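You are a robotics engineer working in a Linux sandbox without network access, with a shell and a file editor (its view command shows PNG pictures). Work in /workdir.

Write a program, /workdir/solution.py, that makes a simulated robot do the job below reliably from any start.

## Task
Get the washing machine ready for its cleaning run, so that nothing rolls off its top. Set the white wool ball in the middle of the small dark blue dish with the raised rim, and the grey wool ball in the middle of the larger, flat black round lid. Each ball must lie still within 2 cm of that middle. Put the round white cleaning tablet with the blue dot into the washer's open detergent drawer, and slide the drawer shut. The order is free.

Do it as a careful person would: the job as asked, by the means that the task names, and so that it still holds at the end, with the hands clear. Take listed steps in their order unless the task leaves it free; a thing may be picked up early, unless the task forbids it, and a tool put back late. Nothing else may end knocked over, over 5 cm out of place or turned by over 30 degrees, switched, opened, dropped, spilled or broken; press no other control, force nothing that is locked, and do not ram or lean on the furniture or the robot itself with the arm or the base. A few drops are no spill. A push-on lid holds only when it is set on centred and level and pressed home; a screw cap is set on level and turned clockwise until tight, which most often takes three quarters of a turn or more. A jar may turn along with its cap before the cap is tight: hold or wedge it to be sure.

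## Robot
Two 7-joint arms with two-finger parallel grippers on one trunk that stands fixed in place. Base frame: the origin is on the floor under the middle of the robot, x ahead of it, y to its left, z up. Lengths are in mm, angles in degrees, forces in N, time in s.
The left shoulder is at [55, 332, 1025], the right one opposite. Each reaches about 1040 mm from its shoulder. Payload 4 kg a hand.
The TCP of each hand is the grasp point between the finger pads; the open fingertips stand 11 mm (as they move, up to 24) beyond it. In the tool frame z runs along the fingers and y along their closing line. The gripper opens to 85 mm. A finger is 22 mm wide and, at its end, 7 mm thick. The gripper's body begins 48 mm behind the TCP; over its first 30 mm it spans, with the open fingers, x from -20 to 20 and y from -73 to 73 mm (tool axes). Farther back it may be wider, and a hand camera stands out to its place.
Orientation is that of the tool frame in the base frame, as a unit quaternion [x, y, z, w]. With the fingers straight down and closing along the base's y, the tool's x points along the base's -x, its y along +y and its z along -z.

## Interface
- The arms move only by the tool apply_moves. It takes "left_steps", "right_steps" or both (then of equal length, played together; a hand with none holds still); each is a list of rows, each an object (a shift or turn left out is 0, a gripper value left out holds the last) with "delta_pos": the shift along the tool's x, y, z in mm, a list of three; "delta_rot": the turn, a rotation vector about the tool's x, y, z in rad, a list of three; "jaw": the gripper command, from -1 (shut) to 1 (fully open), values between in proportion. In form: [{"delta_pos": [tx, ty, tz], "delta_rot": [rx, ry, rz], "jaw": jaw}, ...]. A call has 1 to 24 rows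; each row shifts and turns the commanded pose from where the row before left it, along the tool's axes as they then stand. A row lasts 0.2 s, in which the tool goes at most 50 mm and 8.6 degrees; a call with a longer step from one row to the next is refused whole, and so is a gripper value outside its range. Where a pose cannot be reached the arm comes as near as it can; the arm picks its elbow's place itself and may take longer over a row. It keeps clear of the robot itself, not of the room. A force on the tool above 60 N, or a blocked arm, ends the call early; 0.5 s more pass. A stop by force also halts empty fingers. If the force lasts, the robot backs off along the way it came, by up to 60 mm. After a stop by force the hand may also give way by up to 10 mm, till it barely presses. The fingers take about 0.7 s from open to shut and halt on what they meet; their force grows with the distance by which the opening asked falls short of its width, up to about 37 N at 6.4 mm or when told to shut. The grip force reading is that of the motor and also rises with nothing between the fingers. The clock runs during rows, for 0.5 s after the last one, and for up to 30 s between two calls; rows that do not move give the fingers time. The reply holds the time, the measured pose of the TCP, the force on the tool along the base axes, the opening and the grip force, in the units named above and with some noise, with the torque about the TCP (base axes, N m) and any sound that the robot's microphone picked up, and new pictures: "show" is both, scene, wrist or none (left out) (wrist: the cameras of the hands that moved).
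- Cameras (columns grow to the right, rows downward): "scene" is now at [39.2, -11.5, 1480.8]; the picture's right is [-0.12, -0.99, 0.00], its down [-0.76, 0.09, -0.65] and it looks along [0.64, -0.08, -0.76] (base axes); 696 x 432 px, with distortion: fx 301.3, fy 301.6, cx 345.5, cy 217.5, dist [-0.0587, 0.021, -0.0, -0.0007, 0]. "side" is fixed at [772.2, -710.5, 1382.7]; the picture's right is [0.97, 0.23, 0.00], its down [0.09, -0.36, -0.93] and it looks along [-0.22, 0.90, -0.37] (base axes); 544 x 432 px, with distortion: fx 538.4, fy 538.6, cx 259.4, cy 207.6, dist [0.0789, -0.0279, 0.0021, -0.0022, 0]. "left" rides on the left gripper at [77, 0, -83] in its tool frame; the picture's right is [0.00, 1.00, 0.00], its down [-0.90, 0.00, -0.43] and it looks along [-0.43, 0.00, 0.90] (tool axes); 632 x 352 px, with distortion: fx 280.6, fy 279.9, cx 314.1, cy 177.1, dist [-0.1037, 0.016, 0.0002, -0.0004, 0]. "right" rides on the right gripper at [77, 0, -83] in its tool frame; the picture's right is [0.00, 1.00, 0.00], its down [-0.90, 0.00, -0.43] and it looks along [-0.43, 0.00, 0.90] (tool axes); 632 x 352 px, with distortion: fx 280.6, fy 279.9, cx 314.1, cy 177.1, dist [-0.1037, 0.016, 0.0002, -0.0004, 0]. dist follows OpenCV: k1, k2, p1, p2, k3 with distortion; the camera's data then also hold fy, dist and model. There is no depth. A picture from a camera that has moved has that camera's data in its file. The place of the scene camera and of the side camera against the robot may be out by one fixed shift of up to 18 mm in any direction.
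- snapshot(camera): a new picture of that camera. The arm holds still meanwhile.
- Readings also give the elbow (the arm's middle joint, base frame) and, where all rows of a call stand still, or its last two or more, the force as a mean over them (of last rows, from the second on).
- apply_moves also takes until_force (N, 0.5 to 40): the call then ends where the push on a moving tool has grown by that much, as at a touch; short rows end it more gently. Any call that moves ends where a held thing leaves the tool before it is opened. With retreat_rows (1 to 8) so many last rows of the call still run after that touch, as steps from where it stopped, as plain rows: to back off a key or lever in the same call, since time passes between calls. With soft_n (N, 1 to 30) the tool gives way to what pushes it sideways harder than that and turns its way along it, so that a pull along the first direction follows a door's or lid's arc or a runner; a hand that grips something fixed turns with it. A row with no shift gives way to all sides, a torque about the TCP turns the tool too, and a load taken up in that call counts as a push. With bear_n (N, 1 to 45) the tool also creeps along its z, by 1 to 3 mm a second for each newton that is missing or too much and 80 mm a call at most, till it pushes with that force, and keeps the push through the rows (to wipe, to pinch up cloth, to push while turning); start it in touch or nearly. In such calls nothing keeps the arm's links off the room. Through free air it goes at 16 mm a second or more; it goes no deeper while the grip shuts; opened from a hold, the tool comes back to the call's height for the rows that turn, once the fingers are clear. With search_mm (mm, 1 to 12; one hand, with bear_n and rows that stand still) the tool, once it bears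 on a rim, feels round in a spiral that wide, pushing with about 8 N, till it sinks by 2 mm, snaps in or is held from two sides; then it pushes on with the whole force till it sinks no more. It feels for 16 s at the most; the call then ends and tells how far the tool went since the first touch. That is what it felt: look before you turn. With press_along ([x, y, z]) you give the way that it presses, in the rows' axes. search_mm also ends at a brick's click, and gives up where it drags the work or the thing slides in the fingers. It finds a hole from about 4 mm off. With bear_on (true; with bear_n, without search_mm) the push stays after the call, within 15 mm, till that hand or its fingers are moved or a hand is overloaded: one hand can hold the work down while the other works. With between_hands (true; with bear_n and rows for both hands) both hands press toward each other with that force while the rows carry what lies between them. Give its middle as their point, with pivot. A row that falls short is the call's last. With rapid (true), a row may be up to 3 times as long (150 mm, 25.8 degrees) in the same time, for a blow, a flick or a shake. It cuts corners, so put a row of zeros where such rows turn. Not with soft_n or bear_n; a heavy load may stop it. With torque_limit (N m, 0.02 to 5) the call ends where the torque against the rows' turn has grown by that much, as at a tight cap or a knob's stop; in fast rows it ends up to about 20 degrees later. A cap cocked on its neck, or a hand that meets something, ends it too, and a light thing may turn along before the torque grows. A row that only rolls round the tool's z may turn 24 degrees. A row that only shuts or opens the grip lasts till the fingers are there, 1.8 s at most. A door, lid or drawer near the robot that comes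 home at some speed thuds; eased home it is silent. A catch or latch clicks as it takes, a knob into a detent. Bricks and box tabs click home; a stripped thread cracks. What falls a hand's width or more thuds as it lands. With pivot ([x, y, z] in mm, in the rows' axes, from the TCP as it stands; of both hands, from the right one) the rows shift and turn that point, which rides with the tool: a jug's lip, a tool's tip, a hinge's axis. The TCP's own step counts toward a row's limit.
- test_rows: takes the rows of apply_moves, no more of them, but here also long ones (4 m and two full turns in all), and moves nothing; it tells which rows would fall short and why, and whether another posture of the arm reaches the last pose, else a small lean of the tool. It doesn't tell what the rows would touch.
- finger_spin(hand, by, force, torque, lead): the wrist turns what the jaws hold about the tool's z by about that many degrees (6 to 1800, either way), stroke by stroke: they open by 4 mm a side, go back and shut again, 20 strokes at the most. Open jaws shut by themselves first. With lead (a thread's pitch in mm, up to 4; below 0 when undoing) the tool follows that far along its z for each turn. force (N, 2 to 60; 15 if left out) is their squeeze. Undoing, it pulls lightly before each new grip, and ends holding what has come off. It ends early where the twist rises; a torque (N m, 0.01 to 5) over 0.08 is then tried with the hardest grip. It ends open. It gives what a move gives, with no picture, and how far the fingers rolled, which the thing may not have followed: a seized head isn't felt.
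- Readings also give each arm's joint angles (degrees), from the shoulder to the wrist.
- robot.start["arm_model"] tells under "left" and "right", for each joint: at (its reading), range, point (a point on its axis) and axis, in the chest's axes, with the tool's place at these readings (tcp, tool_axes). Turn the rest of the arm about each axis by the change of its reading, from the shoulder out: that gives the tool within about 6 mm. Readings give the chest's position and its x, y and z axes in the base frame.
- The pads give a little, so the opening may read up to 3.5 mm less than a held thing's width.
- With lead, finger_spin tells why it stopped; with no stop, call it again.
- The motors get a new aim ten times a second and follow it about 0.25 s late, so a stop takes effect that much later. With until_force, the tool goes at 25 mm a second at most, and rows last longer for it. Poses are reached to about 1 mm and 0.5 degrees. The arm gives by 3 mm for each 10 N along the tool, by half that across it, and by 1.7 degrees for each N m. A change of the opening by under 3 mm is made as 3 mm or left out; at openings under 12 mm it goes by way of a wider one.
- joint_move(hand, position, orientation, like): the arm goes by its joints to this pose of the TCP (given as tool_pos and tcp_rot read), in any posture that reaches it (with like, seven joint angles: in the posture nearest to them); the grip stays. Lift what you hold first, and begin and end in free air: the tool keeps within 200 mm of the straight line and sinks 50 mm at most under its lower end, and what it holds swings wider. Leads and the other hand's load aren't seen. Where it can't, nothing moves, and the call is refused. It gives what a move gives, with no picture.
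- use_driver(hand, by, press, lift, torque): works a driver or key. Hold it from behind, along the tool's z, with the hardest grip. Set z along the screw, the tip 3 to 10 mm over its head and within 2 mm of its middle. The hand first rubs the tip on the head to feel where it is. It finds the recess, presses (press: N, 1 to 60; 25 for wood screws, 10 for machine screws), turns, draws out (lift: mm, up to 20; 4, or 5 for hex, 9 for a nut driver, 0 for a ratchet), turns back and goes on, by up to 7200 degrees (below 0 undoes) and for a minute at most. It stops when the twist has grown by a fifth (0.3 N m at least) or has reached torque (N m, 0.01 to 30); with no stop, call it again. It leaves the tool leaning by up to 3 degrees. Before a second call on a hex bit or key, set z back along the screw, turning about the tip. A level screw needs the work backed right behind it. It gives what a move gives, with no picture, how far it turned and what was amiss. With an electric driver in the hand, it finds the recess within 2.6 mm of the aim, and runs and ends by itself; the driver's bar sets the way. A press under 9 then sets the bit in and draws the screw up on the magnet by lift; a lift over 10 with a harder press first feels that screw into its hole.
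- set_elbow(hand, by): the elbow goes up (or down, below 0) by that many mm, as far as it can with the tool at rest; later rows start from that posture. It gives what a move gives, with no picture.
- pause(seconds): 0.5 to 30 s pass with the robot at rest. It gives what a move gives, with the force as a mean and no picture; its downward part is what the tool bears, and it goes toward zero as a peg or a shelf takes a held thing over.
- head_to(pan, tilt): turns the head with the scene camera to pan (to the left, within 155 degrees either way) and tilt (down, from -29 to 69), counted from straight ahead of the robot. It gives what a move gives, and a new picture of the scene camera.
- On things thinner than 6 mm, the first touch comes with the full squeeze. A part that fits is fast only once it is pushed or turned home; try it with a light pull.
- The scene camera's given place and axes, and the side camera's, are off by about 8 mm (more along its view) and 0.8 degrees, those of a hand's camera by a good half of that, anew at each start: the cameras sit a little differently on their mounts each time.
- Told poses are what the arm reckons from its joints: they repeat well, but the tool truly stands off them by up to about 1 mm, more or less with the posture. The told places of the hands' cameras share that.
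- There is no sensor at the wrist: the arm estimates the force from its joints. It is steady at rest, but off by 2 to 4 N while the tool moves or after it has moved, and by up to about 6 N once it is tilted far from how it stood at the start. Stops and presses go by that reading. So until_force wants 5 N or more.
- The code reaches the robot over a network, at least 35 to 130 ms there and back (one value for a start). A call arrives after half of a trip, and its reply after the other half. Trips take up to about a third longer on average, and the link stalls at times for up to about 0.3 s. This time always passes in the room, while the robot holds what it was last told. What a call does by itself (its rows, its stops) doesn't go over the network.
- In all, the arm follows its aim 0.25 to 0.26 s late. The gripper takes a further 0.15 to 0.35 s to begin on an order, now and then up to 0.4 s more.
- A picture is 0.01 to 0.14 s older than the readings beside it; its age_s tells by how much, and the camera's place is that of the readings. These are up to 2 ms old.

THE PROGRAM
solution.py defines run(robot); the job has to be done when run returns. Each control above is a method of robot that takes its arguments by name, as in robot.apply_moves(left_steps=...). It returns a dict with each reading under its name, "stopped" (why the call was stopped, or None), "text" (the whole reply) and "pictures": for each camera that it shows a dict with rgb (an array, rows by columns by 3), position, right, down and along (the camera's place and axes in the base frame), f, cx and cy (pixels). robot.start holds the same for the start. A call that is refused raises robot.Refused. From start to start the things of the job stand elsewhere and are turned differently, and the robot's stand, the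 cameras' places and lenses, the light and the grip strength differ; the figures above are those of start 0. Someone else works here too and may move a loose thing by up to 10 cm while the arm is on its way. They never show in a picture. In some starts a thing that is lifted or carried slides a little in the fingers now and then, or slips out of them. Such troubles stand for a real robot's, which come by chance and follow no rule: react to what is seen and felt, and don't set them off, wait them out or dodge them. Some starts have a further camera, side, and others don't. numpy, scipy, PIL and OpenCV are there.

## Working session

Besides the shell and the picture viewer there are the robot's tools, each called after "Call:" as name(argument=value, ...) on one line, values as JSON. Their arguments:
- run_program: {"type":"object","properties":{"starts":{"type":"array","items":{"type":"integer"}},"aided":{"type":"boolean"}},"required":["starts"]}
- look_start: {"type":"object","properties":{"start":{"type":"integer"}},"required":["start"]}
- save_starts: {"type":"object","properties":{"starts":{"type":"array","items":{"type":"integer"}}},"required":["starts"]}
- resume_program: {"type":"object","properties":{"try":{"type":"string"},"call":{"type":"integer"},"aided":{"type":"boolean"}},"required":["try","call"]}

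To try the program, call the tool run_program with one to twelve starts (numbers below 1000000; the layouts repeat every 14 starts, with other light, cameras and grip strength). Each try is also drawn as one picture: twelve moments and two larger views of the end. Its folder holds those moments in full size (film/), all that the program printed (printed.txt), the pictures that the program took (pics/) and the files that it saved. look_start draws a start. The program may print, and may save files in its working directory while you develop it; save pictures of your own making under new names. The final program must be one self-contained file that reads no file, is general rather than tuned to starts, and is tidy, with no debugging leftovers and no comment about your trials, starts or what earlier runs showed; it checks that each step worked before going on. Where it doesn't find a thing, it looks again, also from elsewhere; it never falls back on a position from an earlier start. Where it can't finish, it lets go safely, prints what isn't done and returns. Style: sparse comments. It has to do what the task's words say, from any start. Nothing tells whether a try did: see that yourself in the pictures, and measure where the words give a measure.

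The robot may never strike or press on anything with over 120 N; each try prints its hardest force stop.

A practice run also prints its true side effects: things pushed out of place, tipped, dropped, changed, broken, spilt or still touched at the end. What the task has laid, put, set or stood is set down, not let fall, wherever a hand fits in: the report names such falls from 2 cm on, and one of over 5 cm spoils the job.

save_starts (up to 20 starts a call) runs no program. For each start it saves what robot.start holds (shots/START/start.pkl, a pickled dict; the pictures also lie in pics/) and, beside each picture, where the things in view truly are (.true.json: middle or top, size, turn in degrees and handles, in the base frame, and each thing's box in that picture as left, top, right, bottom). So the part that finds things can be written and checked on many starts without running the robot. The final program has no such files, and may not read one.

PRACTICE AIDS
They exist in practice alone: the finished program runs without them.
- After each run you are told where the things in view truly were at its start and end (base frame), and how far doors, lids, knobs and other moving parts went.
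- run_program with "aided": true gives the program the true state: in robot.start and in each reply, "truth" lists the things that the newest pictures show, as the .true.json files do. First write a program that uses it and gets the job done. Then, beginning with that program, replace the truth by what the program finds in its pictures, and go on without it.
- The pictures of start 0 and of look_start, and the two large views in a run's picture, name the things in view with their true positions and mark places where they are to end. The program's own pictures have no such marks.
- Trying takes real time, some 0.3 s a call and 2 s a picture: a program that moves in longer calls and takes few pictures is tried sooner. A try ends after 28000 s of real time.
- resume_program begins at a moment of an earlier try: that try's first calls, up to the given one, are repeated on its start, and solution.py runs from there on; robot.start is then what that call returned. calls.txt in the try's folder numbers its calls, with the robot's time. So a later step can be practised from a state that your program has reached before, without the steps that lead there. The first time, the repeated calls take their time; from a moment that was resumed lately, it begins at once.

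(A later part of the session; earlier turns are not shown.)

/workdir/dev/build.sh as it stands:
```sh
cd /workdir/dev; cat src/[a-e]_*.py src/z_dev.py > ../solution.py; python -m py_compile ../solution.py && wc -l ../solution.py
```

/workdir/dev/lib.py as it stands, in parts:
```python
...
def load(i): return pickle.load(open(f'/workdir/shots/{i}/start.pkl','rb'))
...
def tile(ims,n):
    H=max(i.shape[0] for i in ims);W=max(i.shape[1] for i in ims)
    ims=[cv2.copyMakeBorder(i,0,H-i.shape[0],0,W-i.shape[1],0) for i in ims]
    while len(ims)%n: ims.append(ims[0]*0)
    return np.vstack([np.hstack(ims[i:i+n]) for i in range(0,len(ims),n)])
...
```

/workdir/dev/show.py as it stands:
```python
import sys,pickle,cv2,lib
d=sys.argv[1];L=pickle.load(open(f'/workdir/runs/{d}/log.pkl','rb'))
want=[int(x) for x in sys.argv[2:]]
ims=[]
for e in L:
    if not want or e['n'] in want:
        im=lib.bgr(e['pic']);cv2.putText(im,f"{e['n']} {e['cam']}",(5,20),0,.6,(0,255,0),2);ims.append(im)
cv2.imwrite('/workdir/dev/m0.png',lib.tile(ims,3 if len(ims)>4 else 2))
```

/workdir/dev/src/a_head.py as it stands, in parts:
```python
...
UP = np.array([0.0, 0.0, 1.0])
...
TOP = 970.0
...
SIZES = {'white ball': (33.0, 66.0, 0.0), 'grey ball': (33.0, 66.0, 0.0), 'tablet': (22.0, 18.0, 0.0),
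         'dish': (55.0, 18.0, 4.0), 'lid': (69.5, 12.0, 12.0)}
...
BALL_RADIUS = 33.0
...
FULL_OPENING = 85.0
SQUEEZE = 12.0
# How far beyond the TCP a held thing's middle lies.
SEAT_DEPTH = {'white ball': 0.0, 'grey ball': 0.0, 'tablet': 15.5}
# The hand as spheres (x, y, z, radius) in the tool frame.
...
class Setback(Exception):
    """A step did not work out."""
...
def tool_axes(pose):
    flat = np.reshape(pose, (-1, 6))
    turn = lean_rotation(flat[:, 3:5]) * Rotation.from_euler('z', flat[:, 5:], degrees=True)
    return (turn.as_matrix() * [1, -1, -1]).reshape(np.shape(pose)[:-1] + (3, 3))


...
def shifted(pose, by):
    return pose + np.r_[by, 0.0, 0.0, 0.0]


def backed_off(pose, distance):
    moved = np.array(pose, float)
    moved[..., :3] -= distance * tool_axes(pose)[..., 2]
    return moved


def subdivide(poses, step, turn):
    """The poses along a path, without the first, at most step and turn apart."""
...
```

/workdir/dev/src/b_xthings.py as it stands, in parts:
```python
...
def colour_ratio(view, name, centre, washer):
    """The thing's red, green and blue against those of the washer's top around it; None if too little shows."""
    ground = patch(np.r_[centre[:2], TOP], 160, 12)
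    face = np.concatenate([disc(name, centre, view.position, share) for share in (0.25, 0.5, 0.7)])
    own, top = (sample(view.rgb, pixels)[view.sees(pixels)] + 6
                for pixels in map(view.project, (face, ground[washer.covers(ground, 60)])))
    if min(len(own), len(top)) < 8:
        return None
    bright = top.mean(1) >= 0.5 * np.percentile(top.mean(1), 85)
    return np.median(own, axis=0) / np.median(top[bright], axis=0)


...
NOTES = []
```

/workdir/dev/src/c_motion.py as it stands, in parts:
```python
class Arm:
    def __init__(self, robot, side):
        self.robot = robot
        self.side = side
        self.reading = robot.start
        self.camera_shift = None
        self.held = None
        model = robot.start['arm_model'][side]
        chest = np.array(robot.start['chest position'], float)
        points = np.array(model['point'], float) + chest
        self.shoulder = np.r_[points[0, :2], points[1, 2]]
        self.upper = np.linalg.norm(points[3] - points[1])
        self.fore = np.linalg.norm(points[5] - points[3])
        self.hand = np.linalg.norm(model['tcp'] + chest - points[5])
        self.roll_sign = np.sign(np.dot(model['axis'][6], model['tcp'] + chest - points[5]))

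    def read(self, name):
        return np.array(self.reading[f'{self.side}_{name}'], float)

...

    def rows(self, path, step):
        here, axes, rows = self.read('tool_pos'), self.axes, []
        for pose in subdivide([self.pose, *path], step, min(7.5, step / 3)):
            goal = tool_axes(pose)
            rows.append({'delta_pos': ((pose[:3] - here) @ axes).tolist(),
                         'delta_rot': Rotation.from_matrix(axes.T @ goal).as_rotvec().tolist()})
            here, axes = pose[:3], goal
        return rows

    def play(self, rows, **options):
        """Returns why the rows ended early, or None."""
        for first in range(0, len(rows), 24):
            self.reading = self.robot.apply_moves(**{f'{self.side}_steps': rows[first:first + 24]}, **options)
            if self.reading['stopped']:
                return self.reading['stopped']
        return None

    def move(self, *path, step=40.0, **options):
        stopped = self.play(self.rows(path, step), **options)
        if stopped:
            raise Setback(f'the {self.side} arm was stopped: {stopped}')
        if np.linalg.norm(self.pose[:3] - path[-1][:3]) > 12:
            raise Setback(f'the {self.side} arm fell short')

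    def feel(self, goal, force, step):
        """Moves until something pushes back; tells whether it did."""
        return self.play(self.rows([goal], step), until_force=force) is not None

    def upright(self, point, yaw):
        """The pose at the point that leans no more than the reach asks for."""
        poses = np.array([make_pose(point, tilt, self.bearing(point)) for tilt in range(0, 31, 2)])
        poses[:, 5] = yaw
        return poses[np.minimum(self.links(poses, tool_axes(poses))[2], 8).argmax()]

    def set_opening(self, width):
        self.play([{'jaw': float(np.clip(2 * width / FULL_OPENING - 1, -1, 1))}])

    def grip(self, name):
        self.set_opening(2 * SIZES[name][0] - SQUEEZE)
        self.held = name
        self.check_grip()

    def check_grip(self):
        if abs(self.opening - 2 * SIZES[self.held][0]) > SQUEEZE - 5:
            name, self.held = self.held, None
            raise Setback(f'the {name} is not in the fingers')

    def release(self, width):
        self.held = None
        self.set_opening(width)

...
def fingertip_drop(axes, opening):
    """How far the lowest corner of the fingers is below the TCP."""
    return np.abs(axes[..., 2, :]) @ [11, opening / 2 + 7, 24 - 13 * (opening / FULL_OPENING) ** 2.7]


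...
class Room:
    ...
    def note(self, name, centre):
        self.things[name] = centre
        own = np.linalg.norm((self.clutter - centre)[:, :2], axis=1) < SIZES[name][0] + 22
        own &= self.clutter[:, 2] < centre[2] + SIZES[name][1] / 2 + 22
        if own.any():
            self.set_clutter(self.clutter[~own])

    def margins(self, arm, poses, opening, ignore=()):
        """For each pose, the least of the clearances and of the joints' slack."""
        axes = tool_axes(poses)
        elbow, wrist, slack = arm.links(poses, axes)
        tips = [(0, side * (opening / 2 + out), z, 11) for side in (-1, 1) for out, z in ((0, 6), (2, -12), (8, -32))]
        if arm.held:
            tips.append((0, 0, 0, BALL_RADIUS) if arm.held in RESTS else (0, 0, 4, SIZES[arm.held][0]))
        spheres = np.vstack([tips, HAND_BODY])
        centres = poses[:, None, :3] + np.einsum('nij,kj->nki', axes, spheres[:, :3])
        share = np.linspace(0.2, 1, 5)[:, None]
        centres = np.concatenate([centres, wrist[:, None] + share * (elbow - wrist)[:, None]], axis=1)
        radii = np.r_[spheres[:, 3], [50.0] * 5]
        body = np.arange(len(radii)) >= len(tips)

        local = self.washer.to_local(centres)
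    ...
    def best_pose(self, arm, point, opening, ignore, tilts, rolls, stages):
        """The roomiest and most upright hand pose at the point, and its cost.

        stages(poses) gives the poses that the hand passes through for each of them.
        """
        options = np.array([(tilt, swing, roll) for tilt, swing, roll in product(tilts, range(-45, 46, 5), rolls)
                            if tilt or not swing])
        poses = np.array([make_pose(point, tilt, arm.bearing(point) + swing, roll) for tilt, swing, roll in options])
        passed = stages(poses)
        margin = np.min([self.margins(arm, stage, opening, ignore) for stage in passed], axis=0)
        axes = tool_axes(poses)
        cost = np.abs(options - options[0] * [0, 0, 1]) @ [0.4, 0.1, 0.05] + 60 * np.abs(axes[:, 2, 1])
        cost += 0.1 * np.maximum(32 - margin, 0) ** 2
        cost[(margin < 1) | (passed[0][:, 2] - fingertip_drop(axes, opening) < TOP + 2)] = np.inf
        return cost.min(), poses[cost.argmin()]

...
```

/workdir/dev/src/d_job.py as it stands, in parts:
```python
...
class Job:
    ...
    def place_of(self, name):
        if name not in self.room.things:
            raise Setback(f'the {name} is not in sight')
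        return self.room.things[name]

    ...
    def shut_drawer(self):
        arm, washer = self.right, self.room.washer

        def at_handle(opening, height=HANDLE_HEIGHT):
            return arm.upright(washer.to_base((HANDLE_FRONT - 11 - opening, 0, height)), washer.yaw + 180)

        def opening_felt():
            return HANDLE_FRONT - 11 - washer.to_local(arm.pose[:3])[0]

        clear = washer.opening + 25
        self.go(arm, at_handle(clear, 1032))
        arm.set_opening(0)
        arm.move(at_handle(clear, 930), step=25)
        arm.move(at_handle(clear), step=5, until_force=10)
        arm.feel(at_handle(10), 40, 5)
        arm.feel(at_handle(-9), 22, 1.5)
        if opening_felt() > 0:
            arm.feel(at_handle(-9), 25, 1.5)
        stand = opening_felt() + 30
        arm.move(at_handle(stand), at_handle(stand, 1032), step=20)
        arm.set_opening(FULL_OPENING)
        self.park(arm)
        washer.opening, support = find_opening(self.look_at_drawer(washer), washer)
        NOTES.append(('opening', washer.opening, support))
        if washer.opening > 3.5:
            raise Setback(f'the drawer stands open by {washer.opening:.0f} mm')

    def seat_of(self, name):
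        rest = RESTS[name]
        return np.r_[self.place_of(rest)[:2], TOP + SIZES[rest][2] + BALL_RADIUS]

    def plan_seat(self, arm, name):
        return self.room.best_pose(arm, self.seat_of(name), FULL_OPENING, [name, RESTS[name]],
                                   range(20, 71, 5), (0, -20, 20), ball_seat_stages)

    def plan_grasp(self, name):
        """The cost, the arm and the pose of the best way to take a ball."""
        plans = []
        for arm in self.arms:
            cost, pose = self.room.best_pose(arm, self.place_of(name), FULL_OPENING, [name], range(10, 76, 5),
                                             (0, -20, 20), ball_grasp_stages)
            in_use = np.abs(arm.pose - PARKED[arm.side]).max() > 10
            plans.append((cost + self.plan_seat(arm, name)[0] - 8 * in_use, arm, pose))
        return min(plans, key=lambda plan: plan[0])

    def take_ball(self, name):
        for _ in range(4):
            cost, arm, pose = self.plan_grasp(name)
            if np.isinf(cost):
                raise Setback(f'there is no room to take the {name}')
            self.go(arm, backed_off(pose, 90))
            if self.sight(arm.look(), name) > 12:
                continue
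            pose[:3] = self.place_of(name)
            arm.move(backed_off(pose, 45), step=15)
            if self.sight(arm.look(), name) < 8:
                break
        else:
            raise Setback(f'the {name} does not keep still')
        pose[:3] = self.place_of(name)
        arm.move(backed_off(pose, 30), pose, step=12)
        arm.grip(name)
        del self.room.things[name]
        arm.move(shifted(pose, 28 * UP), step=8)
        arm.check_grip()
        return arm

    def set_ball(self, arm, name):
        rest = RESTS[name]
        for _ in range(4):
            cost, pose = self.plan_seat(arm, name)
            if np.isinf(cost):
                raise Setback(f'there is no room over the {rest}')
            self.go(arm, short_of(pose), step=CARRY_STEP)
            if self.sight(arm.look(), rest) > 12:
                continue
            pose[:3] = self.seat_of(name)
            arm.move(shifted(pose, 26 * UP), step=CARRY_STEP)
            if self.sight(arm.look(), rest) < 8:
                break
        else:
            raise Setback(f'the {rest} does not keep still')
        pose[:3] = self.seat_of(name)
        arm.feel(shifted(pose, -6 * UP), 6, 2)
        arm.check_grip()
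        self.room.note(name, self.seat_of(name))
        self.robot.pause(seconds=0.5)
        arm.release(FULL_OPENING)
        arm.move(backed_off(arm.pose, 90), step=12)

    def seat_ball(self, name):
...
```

View /workdir/dev/m0.png

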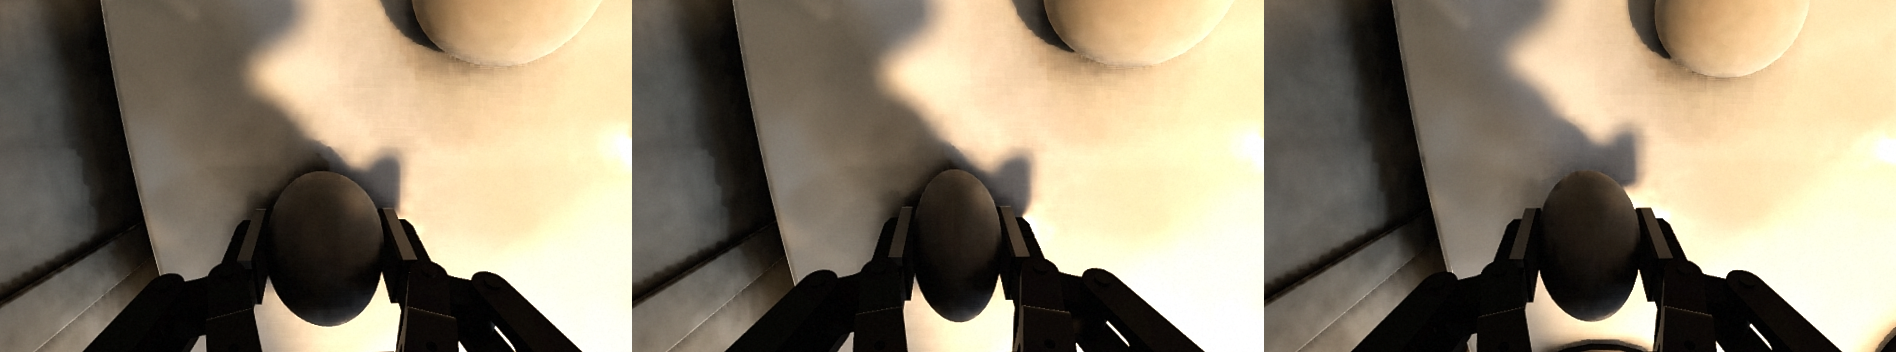

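```bash
cd /workdir/dev; python - <<'EOF'
p='src/c_motion.py';s=open(p).read()
a=s.index("    def rows(self");b=s.index("    def upright")
s=s[:a]+'''    def play(self, rows, **options):
        """Returns why the rows ended early, or None."""
        for first in range(0, len(rows), 24):
            self.reading = self.robot.apply_moves(**{f'{self.side}_steps': rows[first:first + 24]}, **options)
            if self.reading['stopped']:
                self.aim = self.pose
                return self.reading['stopped']
        return None

    def follow(self, path, step, **options):
        poses = np.vstack([self.aim, subdivide([self.aim, *path], step, min(7.5, step / 3))])
        axes = tool_axes(poses)
        rows = [{'delta_pos': (shift @ before).tolist(),
                 'delta_rot': Rotation.from_matrix(before.T @ after).as_rotvec().tolist()}
                for shift, before, after in zip(np.diff(poses[:, :3], axis=0), axes, axes[1:])]
        self.aim = poses[-1]
        return self.play(rows, **options)

    def move(self, *path, step=40.0, **options):
        for leeway in (4, 12):
            stopped = self.follow(path, step, **options)
            if stopped:
                raise Setback(f'the {self.side} arm was stopped: {stopped}')
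            miss = np.linalg.norm((self.pose - self.aim) * [1, 1, 1, 1.5, 1.5, 1])
            if miss < leeway:
                return
            self.aim, path = self.pose, path[-1:]
            if miss > 30:
                break
        raise Setback(f'the {self.side} arm fell short')

    def feel(self, goal, force, step):
        """Moves until something pushes back; tells whether it did."""
        return self.follow([goal], step, until_force=force) is not None

'''+s[b:]
s=s.replace('''        self.roll_sign = np.sign(np.dot(model['axis'][6], model['tcp'] + chest - points[5]))
''','''        self.roll_sign = np.sign(np.dot(model['axis'][6], model['tcp'] + chest - points[5]))
        self.aim = self.pose
''')
s=s.replace("self.set_opening(2 * SIZES[name][0] - SQUEEZE)","self.set_opening(GRIP)")
s=s.replace("if abs(self.opening - 2 * SIZES[self.held][0]) > SQUEEZE - 5:","if not GRIP + 3 < self.opening < GRIP + 20:")
s=s.replace("tips.append((0, 0, 0, BALL_RADIUS) if","tips.append((0, 0, 3, 27) if")
s=s.replace("(passed[0][:, 2] - fingertip_drop(axes, opening) < TOP + 2)","(passed[0][:, 2] - fingertip_drop(axes, 44) < TOP + 2)")
open(p,'w').write(s)
p='src/a_head.py';s=open(p).read()
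s=s.replace("SQUEEZE = 12.0\n","GRIP = 32.0\n# A squeezed ball sinks, so the fingers take it and leave it this far under its middle.\nBALL_SINK = 5.0\n")
s=s.replace("SEAT_DEPTH = {'white ball': 0.0, 'grey ball': 0.0,","SEAT_DEPTH = {'white ball': 3.0, 'grey ball': 3.0,")
open(p,'w').write(s)
p='src/d_job.py';s=open(p).read()
s=s.replace("self.room.best_pose(arm, self.seat_of(name), FULL","self.room.best_pose(arm, self.seat_of(name) - BALL_SINK * UP, FULL")
s=s.replace("self.room.best_pose(arm, self.place_of(name), FULL","self.room.best_pose(arm, self.place_of(name) - BALL_SINK * UP, FULL")
s=s.replace("pose[:3] = self.place_of(name)\n","pose[:2] = self.place_of(name)[:2]\n").replace("pose[:3] = self.seat_of(name)\n","pose[:2] = self.seat_of(name)[:2]\n")
s=s.replace('''        arm.feel(shifted(pose, -6 * UP), 6, 2)
        arm.check_grip()
        self.room.note(name, self.seat_of(name))
        self.robot.pause(seconds=0.5)
        arm.release(FULL_OPENING)
        arm.move(backed_off(arm.pose, 90), step=12)
''','''        arm.feel(shifted(pose, -4 * UP), 5, 2)
        arm.check_grip()
        self.room.note(name, self.seat_of(name))
        arm.release(56)
        arm.set_opening(75)
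        arm.move(shifted(pose, 8 * UP), step=5)
        arm.set_opening(FULL_OPENING)
        arm.move(backed_off(arm.aim, 84), step=14)
''')
open(p,'w').write(s)
EOF
sh build.sh
```

```text
1088 ../solution.py
```

Call:
run_program(starts=[0], aided=true)

```text
start 0: the program ran to its end; ended at 126 s after 67 calls; force stops 0; side effects: dryer ball is still touched; picture: runs/007_start0/film.png
truly, at the start (base frame, mm): dryer ball middle [829.0, 166.0, 1003.0], turned 116.0 degrees; soap coaster middle [548.0, -26.0, 979.0], turned 173.0 degrees; dryer ball middle [729.0, 246.0, 1003.0], turned -171.0 degrees; black lid middle [562.0, 257.0, 976.0], turned 132.0 degrees; washer cleaning tablet middle [523.0, -276.0, 979.0], turned -6.0 degrees; detergent drawer top [470.0, 227.0, 868.0], turned 0.0 degrees; detergent drawer middle [395.0, 227.0, 894.0], slid to 125.0 (shut 0.0, open 170.0); wash program dial middle [441.0, -7.0, 911.0], turned to 50.0 degrees (shut 0.0, open 200.0); washer power button middle [439.0, -167.0, 881.0], slid to -0.0 (shut 0.0, open 4.0); stain spray trigger middle [701.0, -100.0, 1150.0], turned to -0.0 degrees (shut 0.0, open 20.0); stain spray middle [690.0, -130.0, 1083.0], turned -110.0 degrees; washer start button middle [439.0, -232.0, 881.0], slid to -0.0 (shut 0.0, open 4.0)
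truly, at the end (base frame, mm): dryer ball middle [829.0, 166.0, 1003.0], turned 116.0 degrees; soap coaster middle [548.0, -26.0, 979.0], turned 173.0 degrees; dryer ball middle [563.0, 258.0, 1036.0], turned -171.0 degrees; black lid middle [562.0, 257.0, 976.0], turned 132.0 degrees; washer cleaning tablet middle [530.0, 228.0, 876.0], turned 40.0 degrees; detergent drawer middle [518.0, 227.0, 894.0], slid to 1.4 (shut 0.0, open 170.0); wash program dial middle [441.0, -7.0, 911.0], turned to 50.0 degrees (shut 0.0, open 200.0); stain spray trigger middle [701.0, -100.0, 1150.0], turned to -0.0 degrees (shut 0.0, open 20.0); stain spray middle [690.0, -130.0, 1083.0], turned -110.0 degrees; lower linen cupboard right door middle [590.0, 652.0, 857.0], turned to 0.0 degrees (shut 0.0, open 88.0); washer hot valve middle [990.0, 333.0, 1141.0], turned to 90.0 degrees (shut 0.0, open 90.0)
truly, parts that move: detergent drawer slides from 0 (shut) to 170 (open) mm: 125 at the start, 1.4 to 125 on the way, 1.4 at the end; wash program dial turns from 0 (shut) to 200 (open) degrees: 50 at the start, 50 to 50 on the way, 50 at the end; washer power button slides from 0 (shut) to 4 (open) mm: -0 at the start, -0 to -0 on the way, -0 at the end; stain spray trigger turns from 0 (shut) to 20 (open) degrees: -0 at the start, -0 to -0 on the way, -0 at the end; washer start button slides from 0 (shut) to 4 (open) mm: -0 at the start, -0 to -0 on the way, -0 at the end; washer door turns from 0 (shut) to 125 (open) degrees: 4.5 at the start, 4.5 to 4.5 on the way, 4.5 at the end; washer hot valve turns from 0 (shut) to 90 (open) degrees: 90 at the start, 90 to 90 on the way, 90 at the end; washer cold valve turns from 0 (shut) to 90 (open) degrees: 90 at the start, 90 to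 90 on the way, 90 at the end
Traceback (most recent call last):
  File "solution.py", line 1082, in run
    _run(spy)
    ~~~~^^^^^
  File "solution.py", line 1029, in run
    job.seat_ball(name)
    ~~~~~~~~~~~~~^^^^^^
  File "solution.py", line 1012, in seat_ball
    self.set_ball(arm, name)
    ~~~~~~~~~~~~~^^^^^^^^^^^
  File "solution.py", line 996, in set_ball
    if self.sight(arm.look(), rest) < 8:
       ~~~~~~~~~~^^^^^^^^^^^^^^^^^^
  File "solution.py", line 861, in sight
    raise Setback(f'the {name} is not where it was')
<run_path>.Setback: the lid is not where it was
```

```bash
cd /workdir; sed -n '/shut_drawer/,$p' runs/007_start0/trace.txt | cut -c1-220; cd dev; python show.py 007_start0 65 67
```

```text
43 apply_moves follow:570<go:780<shut_drawer:928 t=74.9 r p=[243.3, 226.5, 1033.3] F=[0.4, -0.6, -0.8] w=64.4 g=0.1 stop=None | 
44 apply_moves set_opening:596<shut_drawer:929 t=76.5 r p=[243.2, 227.1, 1032.7] F=[0.4, -0.4, 0.4] w=0.0 g=26.5 stop=None | 
45 apply_moves follow:570<shut_drawer:930 t=78.2 r p=[243.1, 226.4, 930.5] F=[-0.8, -0.6, -0.2] w=0.0 g=26.7 stop=None | 
46 apply_moves follow:570<shut_drawer:931 t=81.0 r p=[243.3, 226.9, 877.9] F=[-0.9, -0.4, -0.2] w=0.0 g=26.8 stop=None | 
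47 apply_moves follow:570<feel:587<shut_drawer:932 t=86.5 r p=[354.7, 227.0, 877.8] F=[-5.2, -0.6, 1.4] w=0.0 g=27.1 stop=None | 
    TRUE washer cleaning tablet [491.0, 228.0, 876.0]
48 apply_moves follow:570<feel:587<shut_drawer:932 t=88.1 r p=[378.4, 227.3, 877.9] F=[-4.1, -1.8, 0.3] w=0.0 g=26.6 stop=None | 
    TRUE washer cleaning tablet [515.0, 228.0, 876.0]
49 apply_moves follow:570<feel:587<shut_drawer:933 t=91.3 r p=[392.7, 227.5, 877.7] F=[-11.9, -4.1, 1.5] w=0.0 g=27.7 stop=None | 
    TRUE washer cleaning tablet [529.0, 228.0, 876.0]
50 apply_moves follow:570<feel:587<shut_drawer:935 t=92.2 r p=[392.8, 227.5, 877.7] F=[-11.8, -3.9, 1.6] w=0.0 g=26.8 stop=None | 
51 apply_moves follow:570<shut_drawer:937 t=94.8 r p=[362.2, 227.4, 1031.9] F=[2.2, -0.1, -0.6] w=0.0 g=26.4 stop=None | 
52 apply_moves set_opening:596<shut_drawer:938 t=96.6 r p=[362.1, 227.5, 1032.5] F=[2.3, 0.2, -0.6] w=85.0 g=0.0 stop=None | 
53 apply_moves follow:570<park:776<shut_drawer:939 t=102.1 r p=[333.0, -397.1, 1202.2] F=[2.9, 0.1, 0.3] w=85.0 g=0.0 stop=None | 
54 apply_moves follow:570<park:776<shut_drawer:939 t=103.8 r p=[327.7, -500.5, 1230.9] F=[2.2, 0.6, 0.9] w=85.0 g=0.0 stop=None | 
55 apply_moves follow:570<look_at_drawer:793<shut_drawer:940 t=106.8 l p=[355.0, 228.0, 1130.6] F=[1.1, 0.6, 1.8] w=85.3 g=0.0 stop=None | 
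56 snapshot snap:613<look:629<look_at_drawer:794
       opening -0.67 0.42
57 apply_moves follow:570<go:780<take_ball:968 t=111.6 l p=[704.5, 249.6, 1085.5] F=[0.7, 0.2, -0.2] w=85.3 g=0.1 stop=None | 
58 snapshot snap:613<look:629<take_ball:969
       try grey ball [ 731.79  248.84 1003.  ] 1.17
       fit grey ball [729.37 247.3 ] 1.0 0.71
       shade grey ball 0.21 1.07
59 apply_moves follow:570<take_ball:972<seat_ball:1011 t=113.3 l p=[717.2, 249.4, 1041.4] F=[0.7, 0.8, 0.5] w=85.3 g=0.1 stop=None | 
60 snapshot snap:613<look:629<take_ball:973
       try grey ball [ 732.37  247.3  1003.  ] 1.07
       fit grey ball [729.53 247.57] 1.0 0.98
       shade grey ball 0.19 1.12
61 apply_moves follow:570<take_ball:978<seat_ball:1011 t=115.1 l p=[728.9, 247.6, 997.3] F=[1.4, 0.5, 1.3] w=85.3 g=0.0 stop=None | 
62 apply_moves set_opening:596<grip:599<take_ball:979 t=118.5 l p=[728.8, 247.6, 997.1] F=[1.3, -0.3, 1.6] w=39.2 g=24.7 stop=None | 
    TRUE dryer ball [731.0, 247.0, 997.0]
63 apply_moves follow:570<take_ball:981<seat_ball:1011 t=120.0 l p=[729.6, 248.5, 1025.6] F=[1.5, 0.0, -0.8] w=39.2 g=24.8 stop=None | 
    TRUE dryer ball [731.0, 249.0, 1025.0]
64 apply_moves follow:570<go:780<set_ball:991 t=123.7 l p=[507.6, 266.3, 1035.9] F=[1.7, -0.1, 0.1] w=39.2 g=24.4 stop=None | 
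    TRUE dryer ball [509.0, 266.0, 1036.0]
65 snapshot snap:613<look:629<set_ball:992
       try lid [556.78 255.93 976.  ] 0.97
       fit lid [561.89 258.36] 0.73 1.0
       shade lid 0.15 1.55
66 apply_moves follow:570<set_ball:995<seat_ball:1012 t=125.3 l p=[561.5, 258.3, 1035.8] F=[0.7, 1.0, 0.0] w=39.2 g=24.3 stop=None | 
    TRUE dryer ball [563.0, 258.0, 1036.0]
67 snapshot snap:613<look:629<set_ball:996
       ('try', 'lid', array([567.89293682, 255.35626399, 976.        ]), np.float64(0.8715586025418138))
       ('fit', 'lid', array([563.89179931, 258.25260218]), np.float64(0.5625), np.float64(0.7407407407407407))
       ('try', 'lid', array([609.89293682, 297.35626399, 976.        ]), np.float64(0.32211351888116785))
       ('fit', 'lid', array([611.36976907, 295.11083126]), np.float64(0.6458333333333334), np.float64(0.3548387096774194))
```

View /workdir/dev/m0.png

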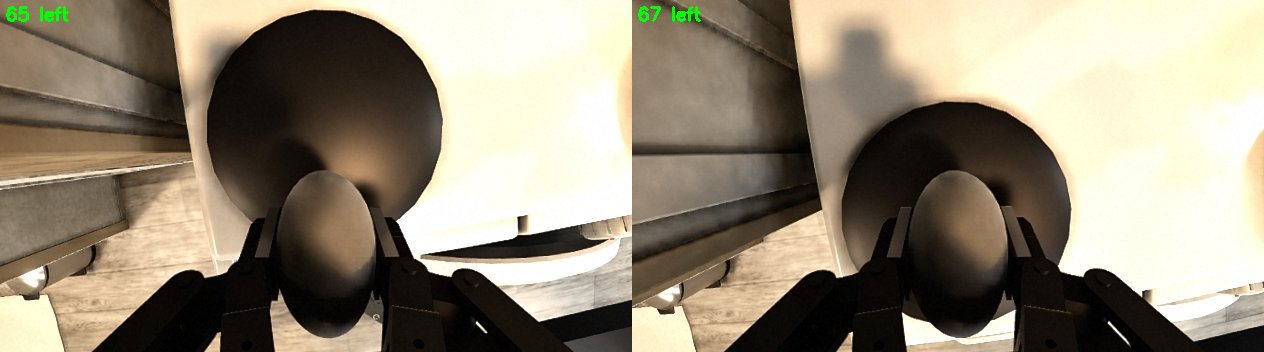

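```bash
cd /workdir/dev; python - <<'EOF'
p='src/b_xthings.py';s=open(p).read()
s=s.replace("for share in (0.25, 0.5, 0.7)])","for share in (0.25, 0.5, 0.7, 0.8, 0.88)])")
s=s.replace("    if min(len(own), len(top)) < 8:","    if min(len(own), len(top)) < 4:")
open(p,'w').write(s)
p='src/d_job.py';s=open(p).read()
s=s.replace('''        arm.feel(at_handle(-9), 22, 1.5)
        if opening_felt() > 0:
            arm.feel(at_handle(-9), 25, 1.5)
''','''        for depth in (0, 6, 12, 18, 24, 30):
            arm.feel(at_handle(-depth), 22, 1.2)
            NOTES.append(('felt', opening_felt()))
''')
open(p,'w').write(s)
EOF
sh build.sh
```

```text
1088 ../solution.py
```

Call:
run_program(starts=[0,7], aided=true)

```text
start 0: the program ran to its end; ended at 177 s after 94 calls; force stops 0; side effects: none; picture: runs/008_start0/film.png
truly, at the start (base frame, mm): dryer ball middle [829.0, 166.0, 1003.0], turned 116.0 degrees; soap coaster middle [548.0, -26.0, 979.0], turned 173.0 degrees; dryer ball middle [729.0, 246.0, 1003.0], turned -171.0 degrees; black lid middle [562.0, 257.0, 976.0], turned 132.0 degrees; washer cleaning tablet middle [523.0, -276.0, 979.0], turned -6.0 degrees; detergent drawer top [470.0, 227.0, 868.0], turned 0.0 degrees; detergent drawer middle [395.0, 227.0, 894.0], slid to 125.0 (shut 0.0, open 170.0); wash program dial middle [441.0, -7.0, 911.0], turned to 50.0 degrees (shut 0.0, open 200.0); washer power button middle [439.0, -167.0, 881.0], slid to -0.0 (shut 0.0, open 4.0); stain spray trigger middle [701.0, -100.0, 1150.0], turned to -0.0 degrees (shut 0.0, open 20.0); stain spray middle [690.0, -130.0, 1083.0], turned -110.0 degrees; washer start button middle [439.0, -232.0, 881.0], slid to -0.0 (shut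 0.0, open 4.0)
truly, at the end (base frame, mm): dryer ball middle [551.0, -27.0, 1007.0], turned 92.0 degrees; soap coaster middle [548.0, -26.0, 979.0], turned 173.0 degrees; dryer ball middle [564.0, 256.0, 1015.0], turned -172.0 degrees; black lid middle [562.0, 257.0, 976.0], turned 132.0 degrees; washer cleaning tablet middle [531.0, 226.0, 876.0], turned 48.0 degrees; detergent drawer middle [520.0, 227.0, 894.0], slid to -0.0 (shut 0.0, open 170.0)
truly, parts that move: detergent drawer slides from 0 (shut) to 170 (open) mm: 125 at the start, -0 to 125 on the way, -0 at the end; wash program dial turns from 0 (shut) to 200 (open) degrees: 50 at the start, 50 to 50 on the way, 50 at the end; washer power button slides from 0 (shut) to 4 (open) mm: -0 at the start, -0 to -0 on the way, -0 at the end; stain spray trigger turns from 0 (shut) to 20 (open) degrees: -0 at the start, -0 to -0 on the way, -0 at the end; washer start button slides from 0 (shut) to 4 (open) mm: -0 at the start, -0 to -0 on the way, -0 at the end; washer door turns from 0 (shut) to 125 (open) degrees: 4.5 at the start, 4.5 to 4.5 on the way, 4.5 at the end; washer hot valve turns from 0 (shut) to 90 (open) degrees: 90 at the start, 90 to 90 on the way, 90 at the end; washer cold valve turns from 0 (shut) to 90 (open) degrees: 90 at the start, 90 to 90 on the way, 90 at the end

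start 7: the program ran to its end; ended at 106 s after 53 calls; force stops 0; side effects: none; picture: runs/008_start7/film.png
truly, at the start (base frame, mm): dryer ball middle [924.0, -170.0, 1003.0], turned -77.0 degrees; soap coaster middle [800.0, -30.0, 979.0], turned -114.0 degrees; dryer ball middle [797.0, 141.0, 1003.0], turned -98.0 degrees; black lid middle [539.0, 185.0, 976.0], turned -3.0 degrees; washer cleaning tablet middle [565.0, -62.0, 979.0], turned -42.0 degrees; detergent drawer top [470.0, 177.0, 868.0], turned 0.0 degrees; detergent drawer middle [395.0, 177.0, 894.0], slid to 125.0 (shut 0.0, open 170.0); wash program dial middle [441.0, -57.0, 911.0], turned to 50.0 degrees (shut 0.0, open 200.0); washer start button middle [439.0, -282.0, 881.0], slid to -0.0 (shut 0.0, open 4.0)
truly, at the end (base frame, mm): dryer ball middle [924.0, -170.0, 1003.0], turned -77.0 degrees; soap coaster middle [800.0, -30.0, 979.0], turned -114.0 degrees; dryer ball middle [797.0, 141.0, 1003.0], turned -98.0 degrees; black lid middle [539.0, 185.0, 976.0], turned -3.0 degrees; washer cleaning tablet middle [530.0, 179.0, 876.0], turned -3.0 degrees; detergent drawer middle [520.0, 177.0, 894.0], slid to 0.0 (shut 0.0, open 170.0); wash program dial middle [441.0, -57.0, 911.0], turned to 50.0 degrees (shut 0.0, open 200.0); washer start button middle [439.0, -282.0, 881.0], slid to -0.0 (shut 0.0, open 4.0)
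truly, parts that move: detergent drawer slides from 0 (shut) to 170 (open) mm: 125 at the start, -0 to 125 on the way, 0 at the end; wash program dial turns from 0 (shut) to 200 (open) degrees: 50 at the start, 50 to 50 on the way, 50 at the end; washer start button slides from 0 (shut) to 4 (open) mm: -0 at the start, -0 to -0 on the way, -0 at the end; stain spray trigger turns from 0 (shut) to 20 (open) degrees: -0 at the start, -0 to -0 on the way, -0 at the end; washer power button slides from 0 (shut) to 4 (open) mm: -0 at the start, -0 to -0 on the way, -0 at the end; washer door turns from 0 (shut) to 125 (open) degrees: 4.5 at the start, 4.5 to 4.5 on the way, 4.5 at the end
Traceback (most recent call last):
  File "solution.py", line 1082, in run
    _run(spy)
    ~~~~^^^^^
  File "solution.py", line 1027, in run
    job.shut_drawer()
    ~~~~~~~~~~~~~~~^^
  File "solution.py", line 943, in shut_drawer
    raise Setback(f'the drawer stands open by {washer.opening:.0f} mm')
<run_path>.Setback: the drawer stands open by 11 mm
```

```bash
cd /workdir; sed -n '/feel.*shut_drawer/,$p' runs/008_start0/trace.txt | grep -v "^ *try\|^ *shade\|snapshot" | sed 's/apply_moves //; s/follow:570<//' | cut -c1-190; grep -A1 "feel\|opening" runs/008_start7/trace.txt | grep -v set_opening| sed 's/apply_moves //; s/follow:570<//' | cut -c1-190 | tail -32; cd dev; python - <<'EOF'
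import pickle,lib,cv2
ims=[]
for d in ('008_start0','008_start7'):
    L=pickle.load(open(f'/workdir/runs/{d}/log.pkl','rb'))
    ims+=[lib.bgr(e['pic']) for e in L if e['n']>45][-9:]
cv2.imwrite('m0.png',lib.tile(ims,3))
EOF
```

```text
41 feel:587<shut_drawer:932 t=84.8 r p=[356.1, 225.7, 877.2] F=[-4.1, -1.5, 0.0] w=0.0 g=27.0 stop=None | 
    TRUE washer cleaning tablet [492.0, 226.0, 876.0]
42 feel:587<shut_drawer:932 t=86.4 r p=[379.7, 226.2, 877.1] F=[-4.3, 0.0, 0.0] w=0.0 g=27.8 stop=None | 
    TRUE washer cleaning tablet [516.0, 226.0, 876.0]
43 feel:587<shut_drawer:934 t=88.9 r p=[390.4, 226.1, 877.2] F=[-4.5, -0.1, 2.1] w=0.0 g=26.9 stop=None | 
    TRUE washer cleaning tablet [527.0, 226.0, 876.0]
       felt 2.8
44 feel:587<shut_drawer:934 t=90.5 r p=[392.1, 226.1, 877.3] F=[-10.3, -1.8, 1.6] w=0.0 g=26.9 stop=None | 
       felt 1.1
45 feel:587<shut_drawer:934 t=92.4 r p=[394.5, 225.8, 877.3] F=[-15.7, -4.6, 2.8] w=0.0 g=27.5 stop=None | 
    TRUE washer cleaning tablet [531.0, 226.0, 876.0]
       felt -1.3
46 feel:587<shut_drawer:934 t=94.0 r p=[394.6, 225.8, 877.4] F=[-24.6, -10.7, 4.9] w=0.0 g=27.6 stop=None | 
       felt -1.4
47 feel:587<shut_drawer:934 t=95.6 r p=[394.6, 225.8, 877.4] F=[-32.4, -14.2, 6.3] w=0.0 g=27.3 stop=None | 
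       felt -1.4
48 feel:587<shut_drawer:934 t=97.3 r p=[394.6, 225.8, 877.5] F=[-37.7, -13.0, 6.6] w=0.0 g=26.7 stop=None | 
       felt -1.4
49 shut_drawer:937 t=100.1 r p=[364.1, 226.4, 1031.8] F=[1.5, -0.2, 1.3] w=0.0 g=29.9 stop=None | 
50 set_opening:596<shut_drawer:938 t=102.0 r p=[364.2, 226.4, 1032.4] F=[0.6, -1.1, 0.2] w=85.0 g=0.0 stop=None | 
51 park:776<shut_drawer:939 t=107.6 r p=[336.2, -397.0, 1203.7] F=[1.1, 1.8, 0.4] w=85.0 g=0.0 stop=None | 
52 park:776<shut_drawer:939 t=109.0 r p=[332.4, -500.5, 1232.2] F=[1.8, 2.2, -1.8] w=85.0 g=0.0 stop=None | 
53 look_at_drawer:793<shut_drawer:940 t=111.4 l p=[355.7, 225.5, 1130.4] F=[0.9, 0.9, 1.3] w=85.3 g=0.0 stop=None | 
       opening -2.54 0.37
55 go:780<take_ball:968 t=115.0 l p=[706.3, 247.1, 1085.4] F=[1.4, 0.4, 1.0] w=85.3 g=0.0 stop=None | 
       fit grey ball [728.7  246.42] 1.0 0.73
57 take_ball:972<seat_ball:1011 t=116.6 l p=[717.4, 247.5, 1042.3] F=[0.8, 0.7, 0.6] w=85.3 g=0.0 stop=None | 
       fit grey ball [728.8  246.14] 1.0 0.96
59 take_ball:978<seat_ball:1011 t=118.6 l p=[729.7, 245.3, 998.6] F=[1.2, 0.7, 0.0] w=85.3 g=0.0 stop=None | 
60 set_opening:596<grip:599<take_ball:979 t=120.1 l p=[729.6, 245.4, 998.8] F=[1.1, 0.6, 0.1] w=40.7 g=27.2 stop=None | 
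    TRUE dryer ball [730.0, 245.0, 998.0]
61 take_ball:981<seat_ball:1011 t=122.0 l p=[729.5, 245.9, 1027.3] F=[1.0, 0.3, -1.0] w=39.2 g=24.9 stop=None | 
    TRUE dryer ball [730.0, 246.0, 1026.0]
62 go:780<set_ball:991 t=125.8 l p=[508.4, 264.1, 1037.6] F=[1.2, 0.8, 0.4] w=39.2 g=24.7 stop=None | 
    TRUE dryer ball [509.0, 264.0, 1036.0]
       fit lid [561.08 257.11] 0.73 1.0
64 set_ball:995<seat_ball:1012 t=127.4 l p=[561.9, 257.3, 1036.9] F=[0.8, 0.6, 0.0] w=39.2 g=25.0 stop=None | 
    TRUE dryer ball [563.0, 257.0, 1036.0]
       fit lid [562.62 256.67] 0.52 1.0
66 feel:587<set_ball:1001 t=131.4 l p=[564.0, 255.8, 1007.5] F=[0.8, 0.4, 0.9] w=39.2 g=25.3 stop=None | 
    TRUE dryer ball [565.0, 256.0, 1006.0]
67 set_opening:596<release:610<set_ball:1004 t=132.7 l p=[563.9, 255.8, 1007.6] F=[0.8, 0.6, 1.2] w=57.6 g=2.9 stop=None | 
    TRUE dryer ball [564.0, 256.0, 1011.0]
68 set_opening:596<set_ball:1005<seat_ball:1012 t=134.2 l p=[563.8, 255.7, 1007.5] F=[0.8, 0.9, 0.9] w=74.9 g=0.0 stop=None | 
    TRUE dryer ball [564.0, 256.0, 1015.0]
69 set_ball:1006<seat_ball:1012 t=135.4 l p=[563.4, 256.1, 1019.7] F=[1.0, 0.1, 0.3] w=74.9 g=0.1 stop=None | 
70 set_opening:596<set_ball:1007<seat_ball:1012 t=136.7 l p=[563.4, 256.2, 1019.7] F=[0.9, 0.1, 0.4] w=85.0 g=0.1 stop=None | 
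71 set_ball:1008<seat_ball:1012 t=138.7 l p=[534.8, 260.5, 1098.5] F=[1.6, -0.4, 0.6] w=85.0 g=0.1 stop=None | 
72 pause seat_ball:1013 t=141.3 l p=[534.9, 260.4, 1098.1] F=[1.7, -0.2, 0.6] w=85.0 g=0.0 t=141.3 r p=[332.2, -500.2, 1231.9] F=[1.8, 0.5, 0.6] w=85.0 g=0.2 stop=None | 
       fit lid [561.37 256.87] 1.0 1.0
       fit grey ball [563.48 256.17] 1.0 1.0
       miss grey ball 2.23
74 go:780<take_ball:968 t=144.1 l p=[784.4, 174.6, 1078.0] F=[1.9, 0.6, 2.0] w=85.0 g=0.1 stop=None | 
       fit white ball [828.22 165.53] 1.0 0.85
76 take_ball:972<seat_ball:1011 t=145.8 l p=[807.3, 170.9, 1039.5] F=[0.6, 0.0, 1.1] w=85.0 g=0.0 stop=None | 
       fit white ball [828.21 165.71] 1.0 0.92
78 take_ball:978<seat_ball:1011 t=147.6 l p=[829.6, 165.7, 1000.0] F=[1.3, 0.8, 1.1] w=85.0 g=0.1 stop=None | 
79 set_opening:596<grip:599<take_ball:979 t=149.1 l p=[829.5, 165.6, 999.8] F=[1.3, 0.5, 0.7] w=40.3 g=24.2 stop=None | 
    TRUE dryer ball [832.0, 165.0, 998.0]
80 take_ball:981<seat_ball:1011 t=151.0 l p=[829.5, 166.2, 1028.2] F=[1.5, -0.5, -0.8] w=39.2 g=24.7 stop=None | 
    TRUE dryer ball [832.0, 166.0, 1026.0]
81 go:780<set_ball:991 t=156.6 l p=[513.8, 9.0, 1030.2] F=[1.3, 1.0, 0.3] w=39.2 g=24.4 stop=None | 
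    TRUE dryer ball [515.0, 8.0, 1028.0]
82 go:780<set_ball:991 t=157.4 l p=[506.2, 4.1, 1030.9] F=[1.2, -0.6, -0.9] w=39.2 g=25.1 stop=None | 
    TRUE dryer ball [508.0, 3.0, 1029.0]
       fit dish [547.66 -25.74] 0.71 1.0
84 set_ball:995<seat_ball:1012 t=159.2 l p=[549.8, -26.1, 1030.1] F=[1.2, 0.8, -0.1] w=39.2 g=24.5 stop=None | 
    TRUE dryer ball [551.0, -27.0, 1028.0]
       fit dish [547.84 -26.38] 0.46 1.0
86 feel:587<set_ball:1001 t=163.2 l p=[549.8, -26.5, 1000.0] F=[0.7, 0.0, 0.7] w=39.2 g=24.4 stop=None | 
    TRUE dryer ball [551.0, -27.0, 998.0]
87 set_opening:596<release:610<set_ball:1004 t=164.8 l p=[549.6, -26.4, 1000.7] F=[0.8, 0.7, 1.7] w=57.6 g=2.3 stop=None | 
    TRUE dryer ball [551.0, -27.0, 1003.0]
88 set_opening:596<set_ball:1005<seat_ball:1012 t=166.1 l p=[549.6, -26.4, 1000.6] F=[0.7, 0.7, 1.1] w=75.2 g=0.1 stop=None | 
    TRUE dryer ball [551.0, -27.0, 1007.0]
89 set_ball:1006<seat_ball:1012 t=167.3 l p=[549.5, -26.3, 1012.6] F=[1.4, -0.1, 1.0] w=75.2 g=0.1 stop=None | 
90 set_opening:596<set_ball:1007<seat_ball:1012 t=168.6 l p=[549.7, -26.2, 1012.9] F=[1.6, -0.2, 0.7] w=85.3 g=0.1 stop=None | 
91 set_ball:1008<seat_ball:1012 t=170.6 l p=[526.4, -9.1, 1091.6] F=[2.0, -0.4, -0.5] w=85.3 g=0.0 stop=None | 
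92 pause seat_ball:1013 t=173.3 l p=[526.5, -9.2, 1091.2] F=[1.9, -0.3, -0.3] w=85.3 g=0.0 t=173.3 r p=[332.2, -500.2, 1231.9] F=[1.6, -0.2, -0.9] w=85.0 g=0.0 stop=None | 
       fit dish [547.41 -25.66] 1.0 1.0
       fit white ball [550.1  -27.07] 1.0 1.0
       miss white ball 3.04
94 park:776 t=177.4 l p=[321.3, 500.1, 1231.9] F=[1.6, -0.3, 0.2] w=85.3 g=0.1 stop=None | 
--
30 feel:587<load_tablet:902 t=59.3 r p=[406.4, 179.2, 903.7] F=[0.6, -0.5, 0.7] w=43.2 g=41.2 stop=None | 
    TRUE washer cleaning tablet [405.0, 179.0, 887.0]
31 feel:587<load_tablet:903 t=61.8 r p=[406.9, 179.5, 892.8] F=[-0.4, -0.2, 1.9] w=43.2 g=41.8 stop=stopped in row 8 (right hand): the force on the tool changed by as much as was asked; the 
    TRUE washer cleaning tablet [405.0, 179.0, 876.0]
33 load_tablet:908 t=65.1 r p=[403.5, 178.8, 1031.5] F=[-0.1, -0.2, -0.4] w=63.9 g=0.1 stop=None | 
--
37 shut_drawer:930 t=69.9 r p=[240.5, 176.5, 930.0] F=[-0.4, 0.2, 0.5] w=0.0 g=34.5 stop=None | 
--
39 feel:587<shut_drawer:932 t=78.0 r p=[352.9, 177.1, 876.6] F=[-4.2, -0.5, -0.6] w=0.0 g=33.0 stop=None | 
    TRUE washer cleaning tablet [489.0, 179.0, 876.0]
40 feel:587<shut_drawer:932 t=79.6 r p=[377.6, 177.5, 876.8] F=[-5.0, 0.0, 0.4] w=0.0 g=32.8 stop=None | 
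    TRUE washer cleaning tablet [513.0, 179.0, 876.0]
41 feel:587<shut_drawer:934 t=82.0 r p=[386.9, 177.5, 876.7] F=[-4.2, -1.0, 0.1] w=0.0 g=33.1 stop=None | 
    TRUE washer cleaning tablet [523.0, 179.0, 876.0]
--
42 feel:587<shut_drawer:934 t=83.6 r p=[391.1, 177.6, 876.7] F=[-6.7, -2.1, 0.4] w=0.0 g=32.6 stop=None | 
    TRUE washer cleaning tablet [527.0, 179.0, 876.0]
--
43 feel:587<shut_drawer:934 t=85.2 r p=[394.4, 177.4, 876.8] F=[-11.5, -5.5, 3.0] w=0.0 g=32.6 stop=None | heard: thud
    TRUE washer cleaning tablet [530.0, 179.0, 876.0]
--
44 feel:587<shut_drawer:934 t=86.9 r p=[394.6, 177.4, 876.9] F=[-19.9, -8.4, 4.6] w=0.0 g=33.0 stop=None | 
       felt -3.22
45 feel:587<shut_drawer:934 t=88.5 r p=[394.6, 177.4, 876.9] F=[-28.3, -12.1, 7.8] w=0.0 g=33.2 stop=None | 
       felt -3.22
46 feel:587<shut_drawer:934 t=90.1 r p=[394.6, 177.3, 876.9] F=[-36.8, -15.7, 9.4] w=0.0 g=33.1 stop=None | 
       felt -3.22
--
49 park:776<shut_drawer:939 t=100.1 r p=[335.1, -391.9, 1202.7] F=[0.1, 1.7, 0.2] w=85.3 g=0.0 stop=None | 
--
       ('opening', np.float64(11.294755421033708), np.float64(0.47058823529411764))
```

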